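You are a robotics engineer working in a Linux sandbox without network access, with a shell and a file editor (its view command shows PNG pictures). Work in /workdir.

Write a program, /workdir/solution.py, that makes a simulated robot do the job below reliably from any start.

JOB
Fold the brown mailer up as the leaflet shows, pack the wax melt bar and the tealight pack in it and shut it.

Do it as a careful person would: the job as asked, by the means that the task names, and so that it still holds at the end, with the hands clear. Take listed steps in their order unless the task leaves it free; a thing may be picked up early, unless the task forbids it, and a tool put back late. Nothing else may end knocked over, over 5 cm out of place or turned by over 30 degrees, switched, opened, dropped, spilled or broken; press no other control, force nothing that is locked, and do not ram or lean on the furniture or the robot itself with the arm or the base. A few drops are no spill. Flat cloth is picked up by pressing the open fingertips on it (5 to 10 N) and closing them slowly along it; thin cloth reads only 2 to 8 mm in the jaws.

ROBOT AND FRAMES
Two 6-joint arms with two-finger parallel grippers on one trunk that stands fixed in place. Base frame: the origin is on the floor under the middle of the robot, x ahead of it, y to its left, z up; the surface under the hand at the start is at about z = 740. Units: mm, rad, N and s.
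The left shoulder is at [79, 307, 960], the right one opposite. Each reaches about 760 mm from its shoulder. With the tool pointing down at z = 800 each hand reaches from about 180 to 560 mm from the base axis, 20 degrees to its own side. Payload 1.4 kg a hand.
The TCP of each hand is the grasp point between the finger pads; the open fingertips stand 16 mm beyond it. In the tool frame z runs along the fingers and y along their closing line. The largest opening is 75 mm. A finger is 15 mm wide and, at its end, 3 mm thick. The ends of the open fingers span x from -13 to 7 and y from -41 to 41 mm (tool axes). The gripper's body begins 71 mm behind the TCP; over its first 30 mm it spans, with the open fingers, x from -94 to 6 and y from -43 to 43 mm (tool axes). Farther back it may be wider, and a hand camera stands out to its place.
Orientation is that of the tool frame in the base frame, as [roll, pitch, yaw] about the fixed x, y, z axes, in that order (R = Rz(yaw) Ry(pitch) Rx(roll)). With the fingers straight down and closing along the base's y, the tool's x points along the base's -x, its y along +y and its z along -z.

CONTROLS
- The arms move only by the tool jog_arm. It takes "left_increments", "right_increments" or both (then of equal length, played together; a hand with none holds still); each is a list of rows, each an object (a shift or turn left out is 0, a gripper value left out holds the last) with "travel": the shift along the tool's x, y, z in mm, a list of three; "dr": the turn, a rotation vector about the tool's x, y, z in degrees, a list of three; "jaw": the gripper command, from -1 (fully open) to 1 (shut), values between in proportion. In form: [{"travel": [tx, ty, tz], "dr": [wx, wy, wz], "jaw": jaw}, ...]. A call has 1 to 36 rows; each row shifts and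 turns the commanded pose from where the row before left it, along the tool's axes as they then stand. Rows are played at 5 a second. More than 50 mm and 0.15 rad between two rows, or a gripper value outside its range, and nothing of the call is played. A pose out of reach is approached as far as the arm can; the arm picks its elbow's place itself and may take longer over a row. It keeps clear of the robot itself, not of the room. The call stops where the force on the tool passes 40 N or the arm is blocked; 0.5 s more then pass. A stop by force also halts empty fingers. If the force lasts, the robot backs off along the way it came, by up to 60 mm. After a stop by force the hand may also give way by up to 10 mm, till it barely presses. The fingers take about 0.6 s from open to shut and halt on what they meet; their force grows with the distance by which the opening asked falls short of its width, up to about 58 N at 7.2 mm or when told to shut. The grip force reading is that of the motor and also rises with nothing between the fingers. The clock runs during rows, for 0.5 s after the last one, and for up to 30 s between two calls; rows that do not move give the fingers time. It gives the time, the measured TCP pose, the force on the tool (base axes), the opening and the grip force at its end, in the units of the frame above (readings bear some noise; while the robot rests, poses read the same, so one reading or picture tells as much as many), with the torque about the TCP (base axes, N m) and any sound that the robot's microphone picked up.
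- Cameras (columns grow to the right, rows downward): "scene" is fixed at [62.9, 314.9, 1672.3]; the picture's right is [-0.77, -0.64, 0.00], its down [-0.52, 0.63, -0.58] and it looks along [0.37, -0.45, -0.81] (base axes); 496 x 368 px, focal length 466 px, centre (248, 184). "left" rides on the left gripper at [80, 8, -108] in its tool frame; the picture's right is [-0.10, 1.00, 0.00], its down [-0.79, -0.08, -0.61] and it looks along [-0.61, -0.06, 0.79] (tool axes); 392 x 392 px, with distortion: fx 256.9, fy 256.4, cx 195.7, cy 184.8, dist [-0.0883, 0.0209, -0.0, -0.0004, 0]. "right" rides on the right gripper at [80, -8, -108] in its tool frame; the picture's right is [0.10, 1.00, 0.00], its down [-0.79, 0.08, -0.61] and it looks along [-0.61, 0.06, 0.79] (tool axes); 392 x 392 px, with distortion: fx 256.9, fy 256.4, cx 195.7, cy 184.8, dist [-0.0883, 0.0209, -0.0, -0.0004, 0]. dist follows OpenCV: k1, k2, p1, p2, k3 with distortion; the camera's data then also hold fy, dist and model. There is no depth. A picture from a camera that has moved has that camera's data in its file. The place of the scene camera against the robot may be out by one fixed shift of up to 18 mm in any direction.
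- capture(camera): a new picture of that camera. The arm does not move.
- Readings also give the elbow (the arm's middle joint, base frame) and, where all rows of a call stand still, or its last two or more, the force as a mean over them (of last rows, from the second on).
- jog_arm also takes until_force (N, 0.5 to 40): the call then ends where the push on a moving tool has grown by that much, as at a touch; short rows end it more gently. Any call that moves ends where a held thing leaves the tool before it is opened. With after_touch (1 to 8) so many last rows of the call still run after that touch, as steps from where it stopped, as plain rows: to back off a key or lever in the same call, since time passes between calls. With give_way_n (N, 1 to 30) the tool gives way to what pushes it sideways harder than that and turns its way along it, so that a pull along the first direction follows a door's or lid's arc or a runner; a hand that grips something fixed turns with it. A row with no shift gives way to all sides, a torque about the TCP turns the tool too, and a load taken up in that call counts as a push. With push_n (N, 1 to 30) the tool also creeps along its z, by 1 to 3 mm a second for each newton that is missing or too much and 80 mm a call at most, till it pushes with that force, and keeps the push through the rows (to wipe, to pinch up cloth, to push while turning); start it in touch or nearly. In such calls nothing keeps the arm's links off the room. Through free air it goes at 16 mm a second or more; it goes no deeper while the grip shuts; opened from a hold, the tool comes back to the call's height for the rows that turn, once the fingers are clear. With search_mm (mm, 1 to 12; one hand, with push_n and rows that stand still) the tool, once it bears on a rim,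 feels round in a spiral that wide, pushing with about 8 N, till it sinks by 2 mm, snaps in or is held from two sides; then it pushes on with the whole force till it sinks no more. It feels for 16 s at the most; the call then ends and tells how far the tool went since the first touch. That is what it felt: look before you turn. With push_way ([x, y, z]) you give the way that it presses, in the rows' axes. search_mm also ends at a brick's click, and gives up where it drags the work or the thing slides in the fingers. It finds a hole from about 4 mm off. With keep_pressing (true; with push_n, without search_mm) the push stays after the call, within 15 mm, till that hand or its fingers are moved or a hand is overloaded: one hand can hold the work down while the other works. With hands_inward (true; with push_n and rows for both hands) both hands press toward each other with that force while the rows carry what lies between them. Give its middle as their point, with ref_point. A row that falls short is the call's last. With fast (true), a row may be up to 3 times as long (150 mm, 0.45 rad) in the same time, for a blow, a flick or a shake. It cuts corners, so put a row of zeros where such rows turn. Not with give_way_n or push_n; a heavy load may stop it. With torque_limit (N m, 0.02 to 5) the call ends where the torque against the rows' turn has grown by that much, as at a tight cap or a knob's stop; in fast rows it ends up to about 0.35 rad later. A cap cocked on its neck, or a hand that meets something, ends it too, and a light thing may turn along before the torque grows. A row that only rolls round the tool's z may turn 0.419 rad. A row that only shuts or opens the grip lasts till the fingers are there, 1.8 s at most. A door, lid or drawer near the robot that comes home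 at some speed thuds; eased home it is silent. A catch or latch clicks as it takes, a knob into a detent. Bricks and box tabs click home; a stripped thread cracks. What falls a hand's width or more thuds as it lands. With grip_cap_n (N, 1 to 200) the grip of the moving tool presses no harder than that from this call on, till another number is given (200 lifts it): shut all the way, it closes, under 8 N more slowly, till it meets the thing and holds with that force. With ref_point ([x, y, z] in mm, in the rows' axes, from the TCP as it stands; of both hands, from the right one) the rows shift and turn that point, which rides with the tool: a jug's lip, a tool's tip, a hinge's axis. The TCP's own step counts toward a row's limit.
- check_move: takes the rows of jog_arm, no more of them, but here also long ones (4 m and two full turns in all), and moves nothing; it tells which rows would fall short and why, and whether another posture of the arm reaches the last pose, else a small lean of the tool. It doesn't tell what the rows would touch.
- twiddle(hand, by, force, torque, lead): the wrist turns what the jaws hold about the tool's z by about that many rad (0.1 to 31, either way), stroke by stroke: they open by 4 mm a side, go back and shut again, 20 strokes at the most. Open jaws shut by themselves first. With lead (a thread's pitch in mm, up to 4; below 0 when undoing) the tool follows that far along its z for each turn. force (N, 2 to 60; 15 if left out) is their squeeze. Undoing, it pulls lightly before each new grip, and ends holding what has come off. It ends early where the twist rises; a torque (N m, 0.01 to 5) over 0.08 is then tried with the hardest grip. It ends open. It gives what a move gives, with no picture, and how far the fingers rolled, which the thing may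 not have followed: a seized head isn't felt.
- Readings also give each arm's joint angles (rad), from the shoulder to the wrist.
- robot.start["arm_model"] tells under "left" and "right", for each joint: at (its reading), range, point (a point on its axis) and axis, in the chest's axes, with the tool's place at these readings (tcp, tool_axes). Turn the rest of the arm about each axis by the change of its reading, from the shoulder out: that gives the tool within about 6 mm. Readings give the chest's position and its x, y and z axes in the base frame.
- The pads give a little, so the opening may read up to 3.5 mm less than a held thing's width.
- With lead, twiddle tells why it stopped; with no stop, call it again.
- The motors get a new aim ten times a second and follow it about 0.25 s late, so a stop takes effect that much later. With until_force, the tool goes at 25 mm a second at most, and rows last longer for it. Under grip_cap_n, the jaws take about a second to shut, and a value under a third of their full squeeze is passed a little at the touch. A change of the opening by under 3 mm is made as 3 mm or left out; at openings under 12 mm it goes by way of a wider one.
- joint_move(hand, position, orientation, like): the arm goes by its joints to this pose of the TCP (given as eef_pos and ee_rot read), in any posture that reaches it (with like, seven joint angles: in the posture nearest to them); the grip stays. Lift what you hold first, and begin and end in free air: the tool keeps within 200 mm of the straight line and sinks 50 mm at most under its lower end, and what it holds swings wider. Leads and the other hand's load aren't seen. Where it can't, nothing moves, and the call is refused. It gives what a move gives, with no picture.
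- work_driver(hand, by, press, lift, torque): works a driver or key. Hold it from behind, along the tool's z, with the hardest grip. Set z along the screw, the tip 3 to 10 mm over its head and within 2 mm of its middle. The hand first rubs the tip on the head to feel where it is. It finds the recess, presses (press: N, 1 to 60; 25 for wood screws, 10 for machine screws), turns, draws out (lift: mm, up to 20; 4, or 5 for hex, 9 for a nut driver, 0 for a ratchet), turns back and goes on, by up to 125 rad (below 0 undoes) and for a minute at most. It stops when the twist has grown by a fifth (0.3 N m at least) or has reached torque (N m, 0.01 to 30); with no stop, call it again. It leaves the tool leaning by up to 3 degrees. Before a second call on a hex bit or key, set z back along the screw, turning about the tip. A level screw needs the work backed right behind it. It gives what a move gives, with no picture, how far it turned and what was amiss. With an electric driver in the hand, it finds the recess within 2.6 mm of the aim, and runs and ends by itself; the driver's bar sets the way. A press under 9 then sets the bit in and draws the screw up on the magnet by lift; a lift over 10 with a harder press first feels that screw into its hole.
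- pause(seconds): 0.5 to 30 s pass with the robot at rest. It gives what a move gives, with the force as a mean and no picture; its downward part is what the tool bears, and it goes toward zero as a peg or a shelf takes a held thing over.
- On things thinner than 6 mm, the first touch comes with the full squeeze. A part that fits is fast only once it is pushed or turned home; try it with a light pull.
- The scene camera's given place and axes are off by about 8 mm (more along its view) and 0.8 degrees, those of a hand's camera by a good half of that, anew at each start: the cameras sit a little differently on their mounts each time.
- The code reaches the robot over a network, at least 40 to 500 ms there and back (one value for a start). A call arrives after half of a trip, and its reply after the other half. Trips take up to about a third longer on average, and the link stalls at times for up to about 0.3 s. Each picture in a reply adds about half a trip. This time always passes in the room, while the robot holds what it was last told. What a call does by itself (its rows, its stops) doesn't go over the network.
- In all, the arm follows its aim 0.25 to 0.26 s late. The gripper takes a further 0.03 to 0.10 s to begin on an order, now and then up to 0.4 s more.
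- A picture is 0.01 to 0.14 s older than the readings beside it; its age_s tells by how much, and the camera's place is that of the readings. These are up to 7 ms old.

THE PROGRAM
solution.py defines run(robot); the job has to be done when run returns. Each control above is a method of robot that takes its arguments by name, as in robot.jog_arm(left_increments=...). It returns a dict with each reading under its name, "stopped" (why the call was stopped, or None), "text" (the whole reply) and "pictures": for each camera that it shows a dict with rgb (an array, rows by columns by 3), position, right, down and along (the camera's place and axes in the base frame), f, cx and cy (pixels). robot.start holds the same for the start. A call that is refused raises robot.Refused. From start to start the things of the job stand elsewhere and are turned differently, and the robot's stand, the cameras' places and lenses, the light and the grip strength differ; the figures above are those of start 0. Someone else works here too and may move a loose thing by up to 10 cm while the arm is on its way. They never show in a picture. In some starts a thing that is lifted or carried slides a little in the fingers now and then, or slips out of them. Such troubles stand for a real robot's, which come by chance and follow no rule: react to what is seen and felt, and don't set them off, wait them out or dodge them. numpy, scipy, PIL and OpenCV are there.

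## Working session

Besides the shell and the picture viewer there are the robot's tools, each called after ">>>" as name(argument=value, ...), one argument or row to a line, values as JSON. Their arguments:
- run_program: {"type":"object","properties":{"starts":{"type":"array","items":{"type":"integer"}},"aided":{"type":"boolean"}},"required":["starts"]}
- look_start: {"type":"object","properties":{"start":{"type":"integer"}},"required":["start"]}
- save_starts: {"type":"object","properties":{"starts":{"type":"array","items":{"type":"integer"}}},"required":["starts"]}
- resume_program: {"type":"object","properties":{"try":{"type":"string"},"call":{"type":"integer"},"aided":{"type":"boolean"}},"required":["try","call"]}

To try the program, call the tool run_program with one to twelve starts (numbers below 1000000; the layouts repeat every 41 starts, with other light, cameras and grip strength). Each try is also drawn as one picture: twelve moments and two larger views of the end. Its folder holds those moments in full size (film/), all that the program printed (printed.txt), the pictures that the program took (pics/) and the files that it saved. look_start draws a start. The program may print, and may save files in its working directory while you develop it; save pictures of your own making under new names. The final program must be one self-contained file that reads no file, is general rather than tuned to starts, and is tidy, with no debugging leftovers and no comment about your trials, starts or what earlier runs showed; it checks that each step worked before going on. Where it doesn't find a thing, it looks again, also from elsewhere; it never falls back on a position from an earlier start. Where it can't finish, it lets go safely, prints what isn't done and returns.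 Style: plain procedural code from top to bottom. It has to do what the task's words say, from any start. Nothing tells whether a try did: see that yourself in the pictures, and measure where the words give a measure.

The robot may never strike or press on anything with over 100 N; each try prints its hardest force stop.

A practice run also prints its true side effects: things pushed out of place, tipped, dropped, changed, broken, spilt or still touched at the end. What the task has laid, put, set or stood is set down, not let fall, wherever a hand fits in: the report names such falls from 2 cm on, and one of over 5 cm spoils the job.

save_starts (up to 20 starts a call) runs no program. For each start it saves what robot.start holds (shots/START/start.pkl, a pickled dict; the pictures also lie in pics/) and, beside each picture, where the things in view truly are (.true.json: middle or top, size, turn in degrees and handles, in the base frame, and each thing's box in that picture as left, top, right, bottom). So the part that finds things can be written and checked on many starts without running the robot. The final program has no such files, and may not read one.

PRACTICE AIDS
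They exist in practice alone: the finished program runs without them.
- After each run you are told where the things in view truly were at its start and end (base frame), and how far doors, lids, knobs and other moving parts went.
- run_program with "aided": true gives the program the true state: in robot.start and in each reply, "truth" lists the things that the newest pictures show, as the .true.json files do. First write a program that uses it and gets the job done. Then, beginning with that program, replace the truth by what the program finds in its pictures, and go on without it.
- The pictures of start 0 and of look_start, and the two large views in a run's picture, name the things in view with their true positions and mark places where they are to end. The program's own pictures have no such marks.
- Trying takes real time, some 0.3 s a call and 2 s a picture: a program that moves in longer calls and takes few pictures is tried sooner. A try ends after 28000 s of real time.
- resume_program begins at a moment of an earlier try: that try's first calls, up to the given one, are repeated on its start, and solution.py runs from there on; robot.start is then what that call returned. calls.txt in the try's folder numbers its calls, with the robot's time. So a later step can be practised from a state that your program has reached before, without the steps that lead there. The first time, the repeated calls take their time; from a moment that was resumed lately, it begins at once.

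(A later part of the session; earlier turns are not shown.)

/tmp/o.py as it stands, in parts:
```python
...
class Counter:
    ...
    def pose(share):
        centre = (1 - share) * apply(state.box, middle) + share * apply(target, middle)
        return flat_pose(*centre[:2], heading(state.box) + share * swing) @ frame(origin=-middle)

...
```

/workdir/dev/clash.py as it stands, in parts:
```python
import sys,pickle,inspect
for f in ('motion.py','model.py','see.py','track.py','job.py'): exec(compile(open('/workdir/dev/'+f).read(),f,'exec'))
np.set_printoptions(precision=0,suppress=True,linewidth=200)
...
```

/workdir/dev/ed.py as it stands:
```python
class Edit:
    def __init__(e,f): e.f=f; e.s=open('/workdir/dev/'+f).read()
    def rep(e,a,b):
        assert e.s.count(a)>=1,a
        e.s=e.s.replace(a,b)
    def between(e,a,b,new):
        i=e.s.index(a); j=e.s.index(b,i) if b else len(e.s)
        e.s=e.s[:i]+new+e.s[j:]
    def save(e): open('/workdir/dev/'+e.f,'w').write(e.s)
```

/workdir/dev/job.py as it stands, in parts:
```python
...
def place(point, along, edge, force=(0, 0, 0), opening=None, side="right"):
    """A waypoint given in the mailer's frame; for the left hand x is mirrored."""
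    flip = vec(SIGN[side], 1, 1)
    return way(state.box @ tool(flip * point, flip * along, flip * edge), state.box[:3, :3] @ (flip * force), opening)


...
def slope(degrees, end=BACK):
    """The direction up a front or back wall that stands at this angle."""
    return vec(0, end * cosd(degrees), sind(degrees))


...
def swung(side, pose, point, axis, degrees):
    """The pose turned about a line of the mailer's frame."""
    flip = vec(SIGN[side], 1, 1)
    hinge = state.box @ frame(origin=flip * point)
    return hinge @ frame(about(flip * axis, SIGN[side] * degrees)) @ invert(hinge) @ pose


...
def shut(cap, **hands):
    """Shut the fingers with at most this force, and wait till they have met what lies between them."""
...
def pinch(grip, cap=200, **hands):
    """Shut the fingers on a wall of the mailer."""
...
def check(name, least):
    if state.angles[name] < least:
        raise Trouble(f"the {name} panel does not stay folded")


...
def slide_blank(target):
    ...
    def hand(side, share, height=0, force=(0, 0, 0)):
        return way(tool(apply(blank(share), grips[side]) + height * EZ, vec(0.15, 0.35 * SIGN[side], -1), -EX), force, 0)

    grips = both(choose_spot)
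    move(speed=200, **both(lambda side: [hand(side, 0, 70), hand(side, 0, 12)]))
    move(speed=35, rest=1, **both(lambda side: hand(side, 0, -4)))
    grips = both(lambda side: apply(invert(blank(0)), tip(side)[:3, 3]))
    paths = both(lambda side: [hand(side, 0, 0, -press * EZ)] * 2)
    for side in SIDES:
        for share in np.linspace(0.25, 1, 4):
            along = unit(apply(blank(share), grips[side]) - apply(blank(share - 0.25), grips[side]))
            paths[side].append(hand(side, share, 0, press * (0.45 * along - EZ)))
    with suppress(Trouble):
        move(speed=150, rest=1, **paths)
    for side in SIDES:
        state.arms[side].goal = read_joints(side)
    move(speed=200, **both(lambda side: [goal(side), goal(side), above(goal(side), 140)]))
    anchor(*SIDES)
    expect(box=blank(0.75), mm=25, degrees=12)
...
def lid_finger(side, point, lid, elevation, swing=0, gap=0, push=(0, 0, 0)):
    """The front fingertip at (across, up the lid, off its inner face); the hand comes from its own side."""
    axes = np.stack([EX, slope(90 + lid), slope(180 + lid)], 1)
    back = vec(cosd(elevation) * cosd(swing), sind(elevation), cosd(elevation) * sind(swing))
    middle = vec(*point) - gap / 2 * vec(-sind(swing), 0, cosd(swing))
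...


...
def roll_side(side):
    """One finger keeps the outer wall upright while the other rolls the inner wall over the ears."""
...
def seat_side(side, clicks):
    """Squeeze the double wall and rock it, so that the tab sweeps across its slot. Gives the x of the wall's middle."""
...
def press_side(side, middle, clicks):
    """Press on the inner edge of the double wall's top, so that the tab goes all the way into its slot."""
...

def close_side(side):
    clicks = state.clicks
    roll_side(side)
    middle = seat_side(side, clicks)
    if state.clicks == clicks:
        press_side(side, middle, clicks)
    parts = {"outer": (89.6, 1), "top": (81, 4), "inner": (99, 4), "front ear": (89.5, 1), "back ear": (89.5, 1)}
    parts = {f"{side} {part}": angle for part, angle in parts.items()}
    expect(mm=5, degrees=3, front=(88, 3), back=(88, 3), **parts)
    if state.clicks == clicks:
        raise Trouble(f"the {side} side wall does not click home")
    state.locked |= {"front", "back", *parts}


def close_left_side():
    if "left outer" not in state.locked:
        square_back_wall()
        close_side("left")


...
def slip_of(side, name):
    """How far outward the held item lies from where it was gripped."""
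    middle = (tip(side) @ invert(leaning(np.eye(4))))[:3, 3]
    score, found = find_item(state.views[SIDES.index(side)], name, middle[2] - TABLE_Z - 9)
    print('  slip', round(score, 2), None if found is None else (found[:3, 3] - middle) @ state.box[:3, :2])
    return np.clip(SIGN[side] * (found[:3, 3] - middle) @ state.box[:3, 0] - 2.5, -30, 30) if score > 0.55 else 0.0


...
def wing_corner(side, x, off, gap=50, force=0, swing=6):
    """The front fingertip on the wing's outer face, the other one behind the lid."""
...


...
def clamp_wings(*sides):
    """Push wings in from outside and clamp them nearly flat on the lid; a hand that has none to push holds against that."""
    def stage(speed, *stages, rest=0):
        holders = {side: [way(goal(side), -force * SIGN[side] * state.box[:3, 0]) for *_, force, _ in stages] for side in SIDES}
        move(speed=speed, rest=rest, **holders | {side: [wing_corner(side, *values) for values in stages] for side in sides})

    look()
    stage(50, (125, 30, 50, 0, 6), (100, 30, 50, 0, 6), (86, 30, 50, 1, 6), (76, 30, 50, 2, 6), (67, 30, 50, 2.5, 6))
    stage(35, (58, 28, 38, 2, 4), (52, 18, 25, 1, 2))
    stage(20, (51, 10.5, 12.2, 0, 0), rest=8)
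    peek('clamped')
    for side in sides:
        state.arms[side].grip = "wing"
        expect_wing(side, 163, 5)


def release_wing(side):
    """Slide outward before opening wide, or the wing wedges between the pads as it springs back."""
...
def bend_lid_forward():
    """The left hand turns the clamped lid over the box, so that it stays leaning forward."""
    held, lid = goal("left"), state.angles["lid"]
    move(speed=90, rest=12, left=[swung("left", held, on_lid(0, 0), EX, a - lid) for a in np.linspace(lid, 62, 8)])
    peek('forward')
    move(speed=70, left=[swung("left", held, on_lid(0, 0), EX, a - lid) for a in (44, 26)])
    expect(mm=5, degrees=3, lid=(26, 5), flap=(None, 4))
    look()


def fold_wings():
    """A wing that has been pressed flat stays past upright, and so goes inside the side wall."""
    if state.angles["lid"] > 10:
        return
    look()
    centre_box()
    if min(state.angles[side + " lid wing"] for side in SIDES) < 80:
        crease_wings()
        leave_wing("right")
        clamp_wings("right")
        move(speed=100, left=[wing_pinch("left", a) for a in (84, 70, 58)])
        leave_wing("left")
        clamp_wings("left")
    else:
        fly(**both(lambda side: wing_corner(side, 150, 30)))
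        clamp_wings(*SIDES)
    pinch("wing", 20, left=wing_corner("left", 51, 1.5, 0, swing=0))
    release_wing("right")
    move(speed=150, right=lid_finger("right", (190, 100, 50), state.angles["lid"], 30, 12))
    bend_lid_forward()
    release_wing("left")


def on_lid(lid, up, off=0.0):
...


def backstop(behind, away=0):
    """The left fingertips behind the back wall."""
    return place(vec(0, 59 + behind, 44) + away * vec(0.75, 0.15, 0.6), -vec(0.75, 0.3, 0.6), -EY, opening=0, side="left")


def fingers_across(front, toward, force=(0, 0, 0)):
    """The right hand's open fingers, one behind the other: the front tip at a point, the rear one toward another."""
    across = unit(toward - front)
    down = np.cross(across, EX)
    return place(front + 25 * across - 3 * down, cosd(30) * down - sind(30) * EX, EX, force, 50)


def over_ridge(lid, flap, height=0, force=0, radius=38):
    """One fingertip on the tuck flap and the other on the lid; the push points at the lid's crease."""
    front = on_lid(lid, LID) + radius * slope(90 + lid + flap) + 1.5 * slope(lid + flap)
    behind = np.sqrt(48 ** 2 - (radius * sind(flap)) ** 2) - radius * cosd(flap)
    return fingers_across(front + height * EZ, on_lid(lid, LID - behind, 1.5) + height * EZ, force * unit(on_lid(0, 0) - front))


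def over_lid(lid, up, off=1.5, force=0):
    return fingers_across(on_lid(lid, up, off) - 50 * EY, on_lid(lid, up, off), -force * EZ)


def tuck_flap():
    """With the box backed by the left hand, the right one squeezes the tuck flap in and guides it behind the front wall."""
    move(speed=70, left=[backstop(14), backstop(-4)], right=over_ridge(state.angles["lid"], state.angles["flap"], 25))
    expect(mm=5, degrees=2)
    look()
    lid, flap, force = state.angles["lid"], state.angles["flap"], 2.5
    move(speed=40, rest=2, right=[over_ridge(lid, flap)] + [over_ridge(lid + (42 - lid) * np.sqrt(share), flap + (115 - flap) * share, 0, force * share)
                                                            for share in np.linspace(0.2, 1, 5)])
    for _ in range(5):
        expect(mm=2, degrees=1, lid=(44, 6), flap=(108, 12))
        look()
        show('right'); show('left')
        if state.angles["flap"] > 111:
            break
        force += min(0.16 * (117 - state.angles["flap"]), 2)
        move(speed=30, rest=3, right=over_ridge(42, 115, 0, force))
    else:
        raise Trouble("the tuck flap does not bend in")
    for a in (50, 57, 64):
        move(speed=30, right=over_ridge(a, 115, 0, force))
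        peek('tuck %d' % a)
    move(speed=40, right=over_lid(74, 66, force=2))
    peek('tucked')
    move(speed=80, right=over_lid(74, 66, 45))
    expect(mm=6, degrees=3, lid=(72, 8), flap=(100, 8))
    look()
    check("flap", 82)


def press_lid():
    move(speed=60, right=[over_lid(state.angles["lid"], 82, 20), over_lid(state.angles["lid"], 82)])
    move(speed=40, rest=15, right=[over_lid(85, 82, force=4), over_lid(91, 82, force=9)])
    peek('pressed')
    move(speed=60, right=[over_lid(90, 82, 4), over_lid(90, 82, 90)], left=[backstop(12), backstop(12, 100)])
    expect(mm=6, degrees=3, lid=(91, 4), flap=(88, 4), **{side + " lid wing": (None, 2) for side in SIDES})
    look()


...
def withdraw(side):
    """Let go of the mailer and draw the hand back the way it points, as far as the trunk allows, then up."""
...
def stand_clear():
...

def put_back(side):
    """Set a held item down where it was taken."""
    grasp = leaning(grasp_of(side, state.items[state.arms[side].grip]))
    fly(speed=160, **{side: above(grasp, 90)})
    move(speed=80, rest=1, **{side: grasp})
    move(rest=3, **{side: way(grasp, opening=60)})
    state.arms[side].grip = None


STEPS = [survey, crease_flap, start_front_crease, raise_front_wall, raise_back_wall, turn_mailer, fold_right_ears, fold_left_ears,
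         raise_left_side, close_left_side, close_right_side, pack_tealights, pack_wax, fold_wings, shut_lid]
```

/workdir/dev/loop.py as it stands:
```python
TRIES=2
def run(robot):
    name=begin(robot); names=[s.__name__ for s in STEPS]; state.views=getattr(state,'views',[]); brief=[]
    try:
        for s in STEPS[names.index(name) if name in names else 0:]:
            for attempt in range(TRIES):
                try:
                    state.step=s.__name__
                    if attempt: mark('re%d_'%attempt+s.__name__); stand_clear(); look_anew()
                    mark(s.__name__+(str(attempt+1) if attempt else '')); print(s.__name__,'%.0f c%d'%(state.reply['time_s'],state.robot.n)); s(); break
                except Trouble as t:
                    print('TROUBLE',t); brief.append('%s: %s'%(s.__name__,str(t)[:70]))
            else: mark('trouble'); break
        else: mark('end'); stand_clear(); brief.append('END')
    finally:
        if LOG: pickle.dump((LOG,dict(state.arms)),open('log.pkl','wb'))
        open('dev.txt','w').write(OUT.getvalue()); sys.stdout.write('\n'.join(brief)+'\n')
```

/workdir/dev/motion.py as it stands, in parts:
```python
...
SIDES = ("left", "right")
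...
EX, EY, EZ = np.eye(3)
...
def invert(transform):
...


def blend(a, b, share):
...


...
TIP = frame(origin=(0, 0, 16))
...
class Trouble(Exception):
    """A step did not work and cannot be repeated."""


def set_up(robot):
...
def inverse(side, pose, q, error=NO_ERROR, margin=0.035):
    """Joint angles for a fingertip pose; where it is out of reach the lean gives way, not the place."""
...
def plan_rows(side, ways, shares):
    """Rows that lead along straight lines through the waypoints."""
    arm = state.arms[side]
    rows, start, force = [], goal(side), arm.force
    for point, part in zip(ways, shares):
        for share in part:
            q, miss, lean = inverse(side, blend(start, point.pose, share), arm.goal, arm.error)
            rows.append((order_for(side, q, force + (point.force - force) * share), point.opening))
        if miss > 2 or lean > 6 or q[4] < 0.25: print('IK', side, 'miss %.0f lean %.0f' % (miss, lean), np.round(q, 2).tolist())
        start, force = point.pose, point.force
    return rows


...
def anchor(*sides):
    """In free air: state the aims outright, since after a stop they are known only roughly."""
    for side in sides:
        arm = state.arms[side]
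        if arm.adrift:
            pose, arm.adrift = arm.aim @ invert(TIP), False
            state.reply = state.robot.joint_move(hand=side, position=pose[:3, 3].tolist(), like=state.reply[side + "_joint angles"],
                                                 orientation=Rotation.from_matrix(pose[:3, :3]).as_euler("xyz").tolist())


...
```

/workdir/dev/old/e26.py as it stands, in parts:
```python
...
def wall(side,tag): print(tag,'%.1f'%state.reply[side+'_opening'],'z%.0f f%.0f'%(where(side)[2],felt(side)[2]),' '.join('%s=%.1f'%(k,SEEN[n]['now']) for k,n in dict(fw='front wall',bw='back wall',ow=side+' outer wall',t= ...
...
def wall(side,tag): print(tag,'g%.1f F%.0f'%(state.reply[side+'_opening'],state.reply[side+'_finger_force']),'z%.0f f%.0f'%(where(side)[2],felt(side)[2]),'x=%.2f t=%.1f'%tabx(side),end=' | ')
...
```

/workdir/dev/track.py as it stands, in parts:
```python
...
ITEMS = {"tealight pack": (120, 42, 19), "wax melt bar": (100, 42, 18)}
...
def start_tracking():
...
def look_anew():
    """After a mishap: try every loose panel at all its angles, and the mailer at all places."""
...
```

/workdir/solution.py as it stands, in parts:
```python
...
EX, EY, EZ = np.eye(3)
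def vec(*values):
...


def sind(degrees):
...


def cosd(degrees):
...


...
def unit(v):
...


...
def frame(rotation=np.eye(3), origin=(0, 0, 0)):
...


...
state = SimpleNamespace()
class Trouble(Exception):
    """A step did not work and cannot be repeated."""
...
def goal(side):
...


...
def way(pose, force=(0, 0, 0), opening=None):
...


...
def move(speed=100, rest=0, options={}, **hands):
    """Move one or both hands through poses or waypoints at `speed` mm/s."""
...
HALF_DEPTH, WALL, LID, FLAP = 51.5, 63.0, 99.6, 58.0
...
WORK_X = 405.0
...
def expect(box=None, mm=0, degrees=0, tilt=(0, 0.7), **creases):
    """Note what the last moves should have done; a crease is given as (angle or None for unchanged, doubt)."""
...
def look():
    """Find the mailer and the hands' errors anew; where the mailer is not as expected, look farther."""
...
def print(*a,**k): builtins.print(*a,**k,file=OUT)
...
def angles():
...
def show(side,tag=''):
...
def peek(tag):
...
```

```bash
cd /workdir/runs; cut -c1-220 098_start12/dev.txt | tail -n +4
```

```text
  L2 c328 q0.63 [402 6 y-90 t1] llw=99 rlw=55
    .clamped [404 5 y-91 t1] rlw=164
  L3 c335 q0.56 [407 15 y-93 t2] llw=58 | d[-3 -7 1]
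    .clamped [407 15 y-93 t2] llw=162 lid=-33 rlw=166
  L4 c344 q0.53 [407 15 y-93 t2] llw=172 rlw=100 | d[-2 -10 3]
    .forward [407 15 y-93 t2] back=91 lid=57
  L5 c350 q0.32* [419 2 y-86 t1] lid=24 | lid~31 flap~69
  L6 c354 q0.35 [421 1 y-86] llw=104
shut_lid 710 c354
  L7 c357 q0.59 [421 1 y-86] 
  L8 c360 q0.65 [420 1 y-86] 
  L9 c363 q0.59 [422 4 y-87] flap=104 lid=42
 r goal [  0.2 -10.9 107.6] err [-0.1  0.7  5.9] felt [ 0.1  2.1 -1.1] [422 4 y-87] 
 l goal [-0.4 59.4 45.7] err [2.5 2.4 2.5] felt [ 0.8 -0.6 -1.4] [422 4 y-87] 
  L10 c366 q0.64 [425 6 y-87] flap=115
 r goal [  1.5  -8.9 106.5] err [-1.9  6.8  6.2] felt [-0.2  3.9 -2.9] [425 6 y-87] 
 l goal [ 1.  56.7 45.8] err [3.2 4.8 1.7] felt [ 0.2 -1.3 -1.2] [425 6 y-87] 
    .tuck 50 [426 6 y-88] lid=49
    .tuck 57 [427 7 y-88] lid=55
    .tuck 64 [429 9 y-89] lid=59
    .tucked [424 10 y-89] flap=92
  L11 c373 q0.60 [422 10 y-89] flap=75 lid=38
TROUBLE the flap panel does not stay folded
IK left miss 13 lean 20 [0.11, 1.07, 0.42, 1.5, 0.92, 0.08]
  L12 c386 q0.51* [421 10 y-89] flap=68 lid=30 | flap~75
shut_lid 757 c386
  L13 c390 q0.33* [421 10 y-89]  | d[12 -6 -0]
IK left miss 0 lean 7 [0.3, 1.47, 0.42, 1.08, 0.63, 0.31]
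  L14 c393 q0.67 [421 10 y-89] 
  L15 c396 q0.55 [434 11 y-90] flap=95 lid=43
 r goal [  2.1 -19.3 107.6] err [-1.4  3.8  8.2] felt [ 0.7  1.3 -0.6] [434 11 y-90] 
 l goal [ 5.7 61.9 47. ] err [ 1.8  1.2 10. ] felt [ 0.8 -0.8 -2.1] [434 11 y-90] 
  L16 c399 q0.73 [436 12 y-90] flap=115 lid=40
 r goal [  0.5  -9.8 107.1] err [0.6 7.2 7.4] felt [ 0.3  3.7 -3.1] [436 12 y-90] 
 l goal [ 6.1 59.6 46.7] err [2.2 3.1 9.4] felt [ 0.4 -1.3 -1.9] [436 12 y-90] 
    .tuck 50 [439 14 y-91] lid=51
    .tuck 57 [440 14 y-91] lid=57
    .tuck 64 [441 15 y-92] lid=62
    .tucked [436 17 y-93] flap=94 lid=60
  L17 c406 q0.62 [433 16 y-92] flap=75 lid=39
TROUBLE the flap panel does not stay folded
```

```bash
cd /workdir/dev; python3 - <<'E'
from ed import Edit
e=Edit('job.py')
e.between("def backstop(","def fingers_across(",'''def backstop(behind, away=0, force=0):
    """The left fingertips behind the back wall."""
    return place(vec(0, 59 + behind, 44) + away * vec(0.75, 0.15, 0.6), -vec(0.75, 0.3, 0.6), -EY, -force * EY, 0, "left")


''')
e.between("def over_ridge(","def over_lid(",'''def over_ridge(lid, flap, height=0, push=0, down=0, radius=38):
    """One fingertip on the tuck flap and the other on the lid; the push points at the lid's crease."""
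    front = on_lid(lid, LID) + radius * slope(90 + lid + flap) + 1.5 * slope(lid + flap)
    behind = np.sqrt(48 ** 2 - (radius * sind(flap)) ** 2) - radius * cosd(flap)
    return fingers_across(front + height * EZ, on_lid(lid, LID - behind, 1.5) + height * EZ, push * unit(on_lid(0, 0) - front) - down * EZ)


''')
e.between("def tuck_flap(","def press_lid(",'''def back_box():
    """Set the left fingertips against the back wall, so that the box cannot slide away."""
    nearer = np.clip(state.box[0, 3] - WORK_X + 4, 4, 30)
    move(speed=70, left=[backstop(14), backstop(-nearer)])
    expect(box=state.box @ frame(origin=-nearer * EY), mm=5, degrees=3)
    move(speed=70, right=over_ridge(state.angles["lid"], state.angles["flap"], 25))
    look()


def squeeze_flap():
    """Bend the tuck flap in so far that its edge passes behind the front wall. Gives the push that this takes."""
    lid, flap, push, held = state.angles["lid"], state.angles["flap"], 3.0, goal("left")
    move(speed=40, right=over_ridge(lid, flap))
    shares = np.linspace(0.2, 1, 5)
    for _ in range(5):
        move(speed=40, rest=3, left=[way(held, -0.6 * push * share * state.box[:3, 1]) for share in shares],
             right=[over_ridge(lid + (42 - lid) * np.sqrt(share), flap + (115 - flap) * share, 0, push * share) for share in shares])
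        expect(mm=2, degrees=1, lid=(44, 6), flap=(108, 12))
        look()
        show('right'); show('left')
        if state.angles["flap"] > 111:
            return push
        push, shares = push + min(0.16 * (117 - state.angles["flap"]), 2), [1]
    raise Trouble("the tuck flap does not bend in")


def tuck_flap():
    """Bring the lid down with the flap squeezed in; once that is well behind the front wall, its friction holds the lid."""
    push = squeeze_flap()
    path = (50, 58, 65, 70)
    for down in (2.5, 5, 7):
        move(speed=30, rest=2, right=[over_ridge(lid, 115, 0, push, down * (lid - 42) / 28) for lid in path])
        expect(mm=3, degrees=2, lid=(68, 6), flap=(112, 6))
        look()
        show('right'); show('left')
        path = path[-1:]
        if state.angles["lid"] > 66:
            break
    move(speed=40, right=[over_ridge(74, 104, 0, 1, down, 22), over_lid(80, 70, force=4)])
    peek('tucked')
    move(speed=80, right=over_lid(78, 70, 45), left=way(goal("left")))
    expect(mm=6, degrees=3, lid=(76, 8), flap=(98, 8))
    look()
    check("flap", 82)


''')
e.rep("""        tuck_flap()
    press_lid()""","""        back_box()
        tuck_flap()
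    press_lid()""")
e.save()
E
sed -i 's/^TRIES=2/TRIES=1/' loop.py; ./X 092_start12 crease_wings; python3 -m pyflakes ../solution.py
```

```text
resume 092_start12 call 314
python3.13: No module named pyflakes
```

>>> resume_program(
  try="092_start12",
  call=314,
  aided=true,
)

```text
start 12: the program ran to its end; ended at 734 s after 63 calls; force stops 0; side effects: order box back is still touched; order box flap is still touched; picture: runs/099_start12/film.png
truly, at the start (base frame, mm): brown mailer middle [361.0, -154.0, 741.0], turned -60.0 degrees; wax melt bar middle [349.0, 264.0, 749.0], turned -127.0 degrees; brown mailer inside top [364.0, -152.0, 743.0], turned -60.0 degrees; tealight pack middle [375.0, -413.0, 749.0], turned -87.0 degrees; brown mailer left inner wall middle [268.0, 10.0, 741.0], turned to -0.0 degrees (shut 90.0, open 0.0); brown mailer left wall top middle [285.0, -19.0, 741.0], turned to -0.0 degrees (shut 90.0, open 0.0); brown mailer left outer wall middle [302.0, -50.0, 741.0], turned to -0.0 degrees (shut 90.0, open 0.0); brown mailer left back ear middle [379.0, -20.0, 741.0], turned to 0.0 degrees (shut 90.0, open 0.0); brown mailer left front ear middle [237.0, -101.0, 741.0], turned to -0.0 degrees (shut 90.0, open 0.0); brown mailer right front ear middle [343.0, -288.0, 741.0], turned to -0.0 degrees (shut 90.0, open 0.0); brown mailer front wall middle [289.0, -195.0, 741.0], turned to 0.0 degrees (shut 90.0, open 0.0); brown mailer left lid wing middle [454.0, 14.0, 741.0], turned to 0.0 degrees (shut 90.0, open 0.0); brown mailer right outer wall middle [420.0, -259.0, 741.0], turned to -0.0 degrees (shut 90.0, open 0.0); brown mailer right wall top middle [437.0, -289.0, 741.0], turned to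 -0.0 degrees (shut 90.0, open 0.0); brown mailer right inner wall middle [454.0, -318.0, 741.0], turned to -0.0 degrees (shut 90.0, open 0.0); brown mailer back wall middle [433.0, -113.0, 741.0], turned to -0.0 degrees (shut 90.0, open 0.0)
truly, at the end (base frame, mm): brown mailer middle [410.0, 4.0, 741.0], turned -87.0 degrees; wax melt bar middle [405.0, 7.0, 771.0], turned 91.0 degrees; tealight pack middle [403.0, 4.0, 752.0], turned -89.0 degrees; brown mailer tuck flap middle [381.0, 2.0, 850.0], turned to 115.2 degrees (shut 90.0, open 0.0); brown mailer lid middle [426.0, 4.0, 840.0], turned to 43.2 degrees (shut 90.0, open 0.0); brown mailer back wall middle [461.0, 6.0, 773.0], turned to 90.8 degrees (shut 90.0, open 0.0); brown mailer right lid wing middle [413.0, -70.0, 825.0], turned to 99.3 degrees (shut 90.0, open 0.0); brown mailer left lid wing middle [406.0, 75.0, 825.0], turned to 103.3 degrees (shut 90.0, open 0.0); brown mailer left wall top middle [405.0, 89.0, 805.0], turned to 79.7 degrees (shut 90.0, open 0.0); brown mailer left inner wall middle [405.0, 85.0, 775.0], turned to 99.5 degrees (shut 90.0, open 0.0); brown mailer right wall top middle [414.0, -82.0, 805.0], turned to 80.0 degrees (shut 90.0, open 0.0); brown mailer front wall middle [358.0, 1.0, 773.0], turned to 89.5 degrees (shut 90.0, open 0.0); brown mailer left outer wall middle [405.0, 92.0, 773.0], turned to 89.6 degrees (shut 90.0, open 0.0); brown mailer right outer wall middle [415.0, -85.0, 773.0], turned to 89.6 degrees (shut 90.0, open 0.0); mailer leaflet middle [725.0, -107.0, 873.0], turned -92.0 degrees; lavender pane middle [503.0, 420.0, 807.0], turned -90.0 degrees
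truly, parts that move: brown mailer left inner wall turns from 90 (shut) to 0 (open) degrees: -0 at the start, -0 to 99.5 on the way, 99.5 at the end; brown mailer left wall top turns from 90 (shut) to 0 (open) degrees: -0 at the start, -0 to 79.9 on the way, 79.7 at the end; brown mailer left outer wall turns from 90 (shut) to 0 (open) degrees: -0 at the start, -0 to 89.6 on the way, 89.6 at the end; brown mailer left back ear turns from 90 (shut) to 0 (open) degrees: 0 at the start, 0 to 89.5 on the way, 89.5 at the end; brown mailer left front ear turns from 90 (shut) to 0 (open) degrees: -0 at the start, -0 to 89.5 on the way, 89.5 at the end; brown mailer right front ear turns from 90 (shut) to 0 (open) degrees: -0 at the start, -0 to 89.5 on the way, 89.5 at the end; brown mailer front wall turns from 90 (shut) to 0 (open) degrees: 0 at the start, 0 to 89.5 on the way, 89.5 at the end; brown mailer left lid wing turns from 90 (shut) to 0 (open) degrees: 0 at the start, 0 to 172 on the way, 103.3 at the end
shut_lid: the tuck flap does not bend in
```

```bash
cd /workdir/runs; cut -c1-220 099_start12/dev.txt | tail -n +9
```

```text
    .forward [409 18 y-94 t2] back=91 lid=57
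  L5 c349 q0.32 [423 6 y-88 t1] lid=24
  L6 c353 q0.41 [427 2 y-89] llw=104
shut_lid 706 c353
  L7 c357 q0.43* [427 2 y-89]  | d[9 7 1]
  L8 c361 q0.66 [409 3 y-87] 
  L9 c365 q0.68 [410 4 y-87] flap=110 lid=42
 r goal [ -1.6  -9.7 107.8] err [1.9 2.2 4. ] felt [ 0.1  2.  -0.8] [410 4 y-87] 
 l goal [-0.9 63.4 50.4] err [ 3.3 -1.6  3. ] felt [ 0.1 -2.4 -0.7] [410 4 y-87] 
  L10 c368 q0.66 [410 4 y-87] flap=115
 r goal [ -0.5  -7.2 106.5] err [1.3 2.7 2.6] felt [-0.7  4.7 -5.8] [410 4 y-87] 
 l goal [-1.2 62.7 51. ] err [ 2.9 -1.5  2.9] felt [-1.3 -4.5 -0. ] [410 4 y-87] 
  L11 c371 q0.70 [410 4 y-87] 
 r goal [  0.2  -6.7 106.6] err [0.8 2.1 2.6] felt [-0.6  5.7 -5.4] [410 4 y-87] 
 l goal [-1.8 62.4 51. ] err [ 3.2 -1.1  5.1] felt [-1.2 -4.9 -1. ] [410 4 y-87] 
  L12 c374 q0.68 [410 4 y-87] 
 r goal [ -0.4  -6.6 106.4] err [1.3 1.9 2.1] felt [-0.3  6.5 -5.1] [410 4 y-87] 
 l goal [-2.1 62.5 51.5] err [ 0.3 -1.6  2.9] felt [-0.8 -5.7 -0.9] [410 4 y-87] 
  L13 c377 q0.68 [410 4 y-87] 
 r goal [ -0.1  -6.7 106.5] err [1.  2.1 2. ] felt [-0.2  7.7 -4.6] [410 4 y-87] 
 l goal [-2.6 62.1 50.8] err [-0.4 -1.1  0.7] felt [-0.4 -5.8 -1.3] [410 4 y-87] 
TROUBLE the tuck flap does not bend in
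```

```bash
cd /workdir/dev; python3 - <<'E'
from ed import Edit
e=Edit('job.py')
e.rep("""    for _ in range(5):
        move(speed=40, rest=3, left=[way(held""","""    for enough in (112, 108, 106, 104):
        move(speed=40, rest=3, left=[way(held""")
e.rep("""if state.angles["flap"] > 111:""","""if state.angles["flap"] > enough:""")
e.save()
E
./X 092_start12 crease_wings
```

```text
resume 092_start12 call 314
```

>>> resume_program(
  try="092_start12",
  call=314,
  aided=true,
)

```text
start 12: the program ran to its end; ended at 768 s after 75 calls; force stops 0; side effects: none; picture: runs/100_start12/film.png
truly, at the start (base frame, mm): brown mailer middle [361.0, -154.0, 741.0], turned -60.0 degrees; wax melt bar middle [349.0, 264.0, 749.0], turned -127.0 degrees; brown mailer inside top [364.0, -152.0, 743.0], turned -60.0 degrees; tealight pack middle [375.0, -413.0, 749.0], turned -87.0 degrees; brown mailer left inner wall middle [268.0, 10.0, 741.0], turned to -0.0 degrees (shut 90.0, open 0.0); brown mailer left wall top middle [285.0, -19.0, 741.0], turned to -0.0 degrees (shut 90.0, open 0.0); brown mailer left outer wall middle [302.0, -50.0, 741.0], turned to -0.0 degrees (shut 90.0, open 0.0); brown mailer left back ear middle [379.0, -20.0, 741.0], turned to 0.0 degrees (shut 90.0, open 0.0); brown mailer left front ear middle [237.0, -101.0, 741.0], turned to -0.0 degrees (shut 90.0, open 0.0); brown mailer right front ear middle [343.0, -288.0, 741.0], turned to -0.0 degrees (shut 90.0, open 0.0); brown mailer front wall middle [289.0, -195.0, 741.0], turned to 0.0 degrees (shut 90.0, open 0.0); brown mailer left lid wing middle [454.0, 14.0, 741.0], turned to 0.0 degrees (shut 90.0, open 0.0); brown mailer right outer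 wall middle [420.0, -259.0, 741.0], turned to -0.0 degrees (shut 90.0, open 0.0); brown mailer right wall top middle [437.0, -289.0, 741.0], turned to -0.0 degrees (shut 90.0, open 0.0); brown mailer right inner wall middle [454.0, -318.0, 741.0], turned to -0.0 degrees (shut 90.0, open 0.0); brown mailer back wall middle [433.0, -113.0, 741.0], turned to -0.0 degrees (shut 90.0, open 0.0)
truly, at the end (base frame, mm): brown mailer left wall top middle [384.0, 84.0, 805.0], turned to 79.8 degrees (shut 90.0, open 0.0); brown mailer right wall top middle [389.0, -86.0, 805.0], turned to 80.0 degrees (shut 90.0, open 0.0); brown mailer left outer wall middle [384.0, 88.0, 773.0], turned to 89.6 degrees (shut 90.0, open 0.0); brown mailer left inner wall middle [384.0, 81.0, 775.0], turned to 99.4 degrees (shut 90.0, open 0.0); brown mailer right outer wall middle [389.0, -89.0, 773.0], turned to 89.6 degrees (shut 90.0, open 0.0); brown mailer left lid wing middle [386.0, 71.0, 780.0], turned to 103.2 degrees (shut 90.0, open 0.0); brown mailer right inner wall middle [389.0, -82.0, 775.0], turned to 99.3 degrees (shut 90.0, open 0.0); brown mailer right lid wing middle [390.0, -74.0, 779.0], turned to 99.1 degrees (shut 90.0, open 0.0); brown mailer lid middle [387.0, -1.0, 802.0], turned to 91.5 degrees (shut 90.0, open 0.0); brown mailer front wall middle [335.0, -3.0, 773.0], turned to 89.2 degrees (shut 90.0, open 0.0); brown mailer tuck flap middle [338.0, -2.0, 772.0], turned to 88.1 degrees (shut 90.0, open 0.0); brown mailer back wall middle [437.0, 1.0, 773.0], turned to 91.2 degrees (shut 90.0, open 0.0); lavender pane middle [503.0, 420.0, 807.0], turned -90.0 degrees; heather pane middle [623.0, 420.0, 807.0], turned -90.0 degrees; mailer leaflet middle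 [725.0, -107.0, 873.0], turned -92.0 degrees
truly, parts that move: brown mailer left inner wall turns from 90 (shut) to 0 (open) degrees: -0 at the start, -0 to 99.4 on the way, 99.4 at the end; brown mailer left wall top turns from 90 (shut) to 0 (open) degrees: -0 at the start, -0 to 79.9 on the way, 79.8 at the end; brown mailer left outer wall turns from 90 (shut) to 0 (open) degrees: -0 at the start, -0 to 89.6 on the way, 89.6 at the end; brown mailer left back ear turns from 90 (shut) to 0 (open) degrees: 0 at the start, 0 to 89.5 on the way, 89.5 at the end; brown mailer left front ear turns from 90 (shut) to 0 (open) degrees: -0 at the start, -0 to 89.5 on the way, 89.5 at the end; brown mailer right front ear turns from 90 (shut) to 0 (open) degrees: -0 at the start, -0 to 89.5 on the way, 89.5 at the end; brown mailer front wall turns from 90 (shut) to 0 (open) degrees: 0 at the start, 0 to 89.5 on the way, 89.2 at the end; brown mailer left lid wing turns from 90 (shut) to 0 (open) degrees: 0 at the start, 0 to 172 on the way, 103.2 at the end
END
```

```bash
cd /workdir/runs; cut -c1-220 100_start12/dev.txt | tail -n +9
```

```text
    .forward [404 16 y-94 t1] back=91 lid=59
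  L5 c349 q0.35 [418 3 y-87] lid=26
  L6 c353 q0.42 [421 0 y-87] llw=104
shut_lid 706 c353
  L7 c356 q0.57 [421 0 y-87] 
  L8 c360 q0.57 [400 -1 y-88] 
  L9 c364 q0.61 [399 -1 y-88] flap=109 lid=43
 r goal [ -1.3  -8.3 107. ] err [2.1 0.6 4.2] felt [-0.2  2.4 -1.3] [399 -1 y-88] 
 l goal [-0.7 63.5 42. ] err [ 2.7 -2.4 -0.9] felt [-0.1 -2.4 -0.5] [399 -1 y-88] 
  L10 c367 q0.65 [399 -1 y-88] flap=115
 r goal [ -0.2  -7.6 106.2] err [2.  3.5 4.3] felt [-0.5  4.5 -2.7] [399 -1 y-88] 
 l goal [-1.3 62.8 42.8] err [ 3.  -1.3 -1.7] felt [-1.9 -4.4  0.8] [399 -1 y-88] 
  L11 c370 q0.52 [399 -1 y-88] lid=69
 r goal [  0.2 -20.4  73.6] err [1.6 1.8 3.2] felt [0.2 3.3 0.3] [399 -1 y-88] 
 l goal [-1.3 62.5 42.3] err [ 2.5 -1.4 -1.2] felt [-1.7 -4.3  0.7] [399 -1 y-88] 
    .tucked [391 1 y-88] flap=106 lid=65
  L12 c374 q0.71 [387 0 y-88]  | flap~98
    .pressed [387 0 y-88] flap=88 lid=92
  L13 c379 q0.67 [387 0 y-88] 
IK left miss 0 lean 13 [-0.04, 1.06, 0.7, 1.5, 0.67, -0.06]
```

```bash
cd /workdir/dev; sed -n 318,364p job.py; cat b.sh
```

```text
    carry_box("right", middle, -62)
    back_off("right", 70, 40)
    move(speed=200, right=tool(vec(330, middle - 260, 900), vec(0.2, 0.4, -1), -EX))
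    look()


# ---------------------------------------------------------------- ears and side walls

def side_finger(side, point, elevation, lean=25, force=(0, 0, 0), gap=0):
    """The inner fingertip of a hand that comes from its own side, leaning away from the lid."""
    down = vec(-cosd(elevation), 0, -sind(elevation))
    middle = vec(*point) + gap / 2 * vec(sind(elevation), 0, -cosd(elevation))
    return place(middle, cosd(lean) * down + sind(lean) * EY, -EY, force, gap, side)


def beside(side):
    return side_finger(side, (190, -80, 150), 42, 10)


def push_ear(side, end, peak):
    name = "front" if end == FRONT else "back"
    if state.angles[f"{side} {name} ear"] > 68:
        return

    def finger(degrees, radius=36, force=0.0):
        inward = slope(state.angles[name] + 90, end)
        out, ahead = cosd(degrees) * EX + sind(degrees) * inward, cosd(degrees) * inward - sind(degrees) * EX
        point = on_wall(84.9, state.angles[name], 30, end) + radius * out - 5 * ahead
        return side_finger(side, point, 32, 20 + 10 * end, -force * EX)

    move(speed=150, **{side: [finger(-10, 85), finger(-16, 50), finger(-20)]})
    move(speed=50, rest=30, **{side: [finger(a, force=max(0, a - 30) / 60) for a in np.linspace(0, peak, 8)]})
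    peek('peak')
    move(speed=90, **{side: [finger(a) for a in np.linspace(peak - 15, 50, 4)] + [finger(30, 80), side_finger(side, (190, -20, 100), 45)]})
    expect(mm=4, degrees=3, **{name: (None, 5), f"{side} {name} ear": (83, 15)})
    look()
    check(f"{side} {name} ear", 68)


def fold_ears(side):
    holder = OTHER[side]
    move(speed=150, rest=2, **{holder: way(goal(holder), -14 * EZ), side: side_finger(side, (190, -20, 100), 45)})
    look()
    push_ear(side, FRONT, 143)
    push_ear(side, BACK, 148)


#!/bin/bash
# usage: b.sh [-r run mark] files...
cd /workdir/dev
if [ "$1" = -r ]; then R=$(ls -d ../runs/$2*); M=$3; shift 3; cat "$@" > ../solution.py
python3 - $R $M <<'P'
import sys,pickle,base64,os,types
m=pickle.load(open(sys.argv[1]+'/marks.pkl','rb'))
if sys.argv[2] not in m: print('marks:',list(m)); sys.exit()
b=m[sys.argv[2]]; open('../solution.py','a').write('\nRESUME=%r\n'%base64.b64encode(b))
print('resume',os.path.basename(sys.argv[1]),'call',pickle.loads(b)[1])
P
else cat "$@" > ../solution.py; fi
```

```bash
cd /workdir/dev; python3 - <<'E'
from ed import Edit
e=Edit('job.py')
e.between("def fingers_across(","def back_box(",'''def fingers_across(front, rear, force):
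    """The right hand's open fingers, one behind the other, with their tips at these points."""
    down = np.cross(unit(rear - front), EX)
    return place((front + rear) / 2 - 3 * down, cosd(30) * down - sind(30) * EX, EX, force, np.linalg.norm(rear - front) + 2)


def over_ridge(lid, flap, height=0, push=0, down=0, radius=38):
    """One fingertip on the tuck flap and the other on the lid; the push points at the lid's crease."""
    front = on_lid(lid, LID) + radius * slope(90 + lid + flap) + 1.5 * slope(lid + flap)
    behind = np.sqrt(48 ** 2 - (radius * sind(flap)) ** 2) - radius * cosd(flap)
    return fingers_across(front + height * EZ, on_lid(lid, LID - behind, 1.5) + height * EZ, push * unit(on_lid(0, 0) - front) - down * EZ)


def over_lid(lid, up, off=1.5, force=0):
    """The rear fingertip on the lid, the front one out beyond the flap."""
    return fingers_across(on_lid(lid, up, off) + vec(0, -62, 6), on_lid(lid, up, off), -force * EZ)


''')
e.rep("""    move(speed=40, right=[over_ridge(74, 104, 0, 1, down, 22), over_lid(80, 70, force=4)])
    peek('tucked')
    move(speed=80, right=over_lid(78, 70, 45), left=way(goal("left")))
""","""    move(speed=40, left=goal("left"), right=[over_ridge(75, 104, 0, 0, down + 1, 25), over_lid(80, 56, force=5)])
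    peek('tucked')
    move(speed=80, right=over_lid(78, 60, 45))
""")
e.rep("""    pinch("wing", 20, left=wing_corner("left", 51, 1.5, 0, swing=0))
    release_wing("right")
    move(speed=150, right=lid_finger("right", (190, 100, 50), state.angles["lid"], 30, 12))
""","""    release_wing("right")
    move(speed=150, right=lid_finger("right", (190, 100, 50), state.angles["lid"], 30, 12))
""")
e.rep('''    held, lid = goal("left"), state.angles["lid"]
''','''    pinch("wing", 20, left=swung("left", goal("left"), on_lid(0, 0), EX, 3))
    held, lid = goal("left"), state.angles["lid"]
''')
e.rep("""pinch("wing", 20, left=swung("left", goal("left"), on_lid(0, 0), EX, 3))""","""pinch("wing", 20, left=way(goal("left")))""")
e.rep("stage(20, (51, 10.5, 12.2, 0, 0), rest=8)","stage(20, (52, 10.5, 12.2, 0, 0), rest=8)")
e.rep("state.box[:3, 0] - 2.5, -30, 30)","state.box[:3, 0] - 3.5, -30, 30)")
e.between("def close_side(","def close_left_side(",'''def close_side(side):
    parts = {"outer": (89.6, 1), "top": (81, 4), "inner": (99, 4), "front ear": (89.5, 1), "back ear": (89.5, 1)}
    parts = {f"{side} {part}": angle for part, angle in parts.items()}
    clicks = state.clicks
    try:
        roll_side(side)
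        middle = seat_side(side, clicks)
        if state.clicks == clicks:
            press_side(side, middle, clicks)
    finally:
        expect(mm=5, degrees=3, front=(88, 3), back=(88, 3), **parts)
        if state.clicks > clicks:
            state.locked |= {"front", "back", *parts}
    if state.clicks == clicks:
        raise Trouble(f"the {side} side wall does not click home")


''')
e.rep('''def put_back(side):''','''def recover():
    """After a mishap: take the hands away and see how things stand."""
    for side in SIDES:
        state.arms[side].aim, state.arms[side].adrift = (state.arms[side].aim, state.arms[side].adrift)
    stand_clear()
    if state.views:
        look_anew()


def put_back(side):''')
e.rep('''    for side in SIDES:
        state.arms[side].aim, state.arms[side].adrift = (state.arms[side].aim, state.arms[side].adrift)
''','')
e.save()
e=Edit('motion.py')
e.rep('''            pose, arm.adrift = arm.aim @ invert(TIP), False
            state.reply = state.robot.joint_move(hand=side, position=pose[:3, 3].tolist(), like=state.reply[side + "_joint angles"],
                                                 orientation=Rotation.from_matrix(pose[:3, :3]).as_euler("xyz").tolist())
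''','''            pose = arm.aim @ invert(TIP)
            with suppress(state.robot.Refused):
                state.reply = state.robot.joint_move(hand=side, position=pose[:3, 3].tolist(), like=state.reply[side + "_joint angles"],
                                                     orientation=Rotation.from_matrix(pose[:3, :3]).as_euler("xyz").tolist())
                arm.adrift = False
''')
e.rep('"""A step did not work and cannot be repeated."""','"""A step did not work."""')
e.save()
e=Edit('loop.py')
e.rep("stand_clear(); look_anew()","recover()")
e.rep("TRIES=1","TRIES=3")
e.rep("except Trouble as t:","except (Trouble,robot.Refused) as t:")
e.save()
E
cat > final.py <<'E'


def carry_out(step):
    for attempt in range(4):
        try:
            if attempt:
                recover()
            step()
            return True
        except (Trouble, state.robot.Refused) as trouble:
            print(f"{step.__name__}: {trouble}")
    return False


def run(robot):
    set_up(robot)
    start_tracking()
    remaining = list(STEPS)
    while remaining and carry_out(remaining[0]):
        remaining.pop(0)
    for side in SIDES:
        if state.arms[side].grip in ITEMS:
            with suppress(Trouble, robot.Refused):
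                withdraw(side)
                put_back(side)
    with suppress(Trouble, robot.Refused):
        stand_clear()
    if remaining:
        print("Not done: " + ", ".join(step.__name__.replace("_", " ") for step in remaining))
    else:
        print("The mailer is folded, packed and shut.")
E
cat > strip.py <<'E'
import re
text=''.join(open('/workdir/dev/'+f).read() for f in ('motion.py','model.py','see.py','track.py','job.py'))
out=[]
for line in text.split('\n'):
    s=line.strip()
    if re.match(r"(peek|show|report|report_item|print)\(",s) or "print('IK'" in s: continue
    out.append(line)
text='\n'.join(out).replace("q, miss, lean = inverse(side, blend(start, point.pose, share), arm.goal, arm.error)","q = inverse(side, blend(start, point.pose, share), arm.goal, arm.error)[0]")
head='"""Fold the mailer, pack the tealight pack and the wax melt bar in it, and shut it."""\n'
open('/workdir/solution.py','w').write(head+text+open('/workdir/dev/final.py').read())
compile(open('/workdir/solution.py').read(),'s','exec')
E
python3 strip.py; grep -n "peek\|show(\|report\|print" ../solution.py; wc ../solution.py; python3 clash.py 0 2>&1 | grep -v "^   \[" | cut -c1-150; ./B
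```

```text
1747:            print(f"{step.__name__}: {trouble}")
1765:        print("Not done: " + ", ".join(step.__name__.replace("_", " ") for step in remaining))
1767:        print("The mailer is folded, packed and shut.")
 1767  9725 79536 ../solution.py
crease_flap
start_front_crease
raise_front_wall
raise_back_wall
turn_mailer
fold_right_ears
fold_left_ears
raise_left_side
close_left_side
close_right_side
pack_tealights
pack_wax
fold_wings
shut_lid
IK left miss 3 lean 6 [0.18, 1.34, 0.42, 1.5, 0.73, -0.0]
```

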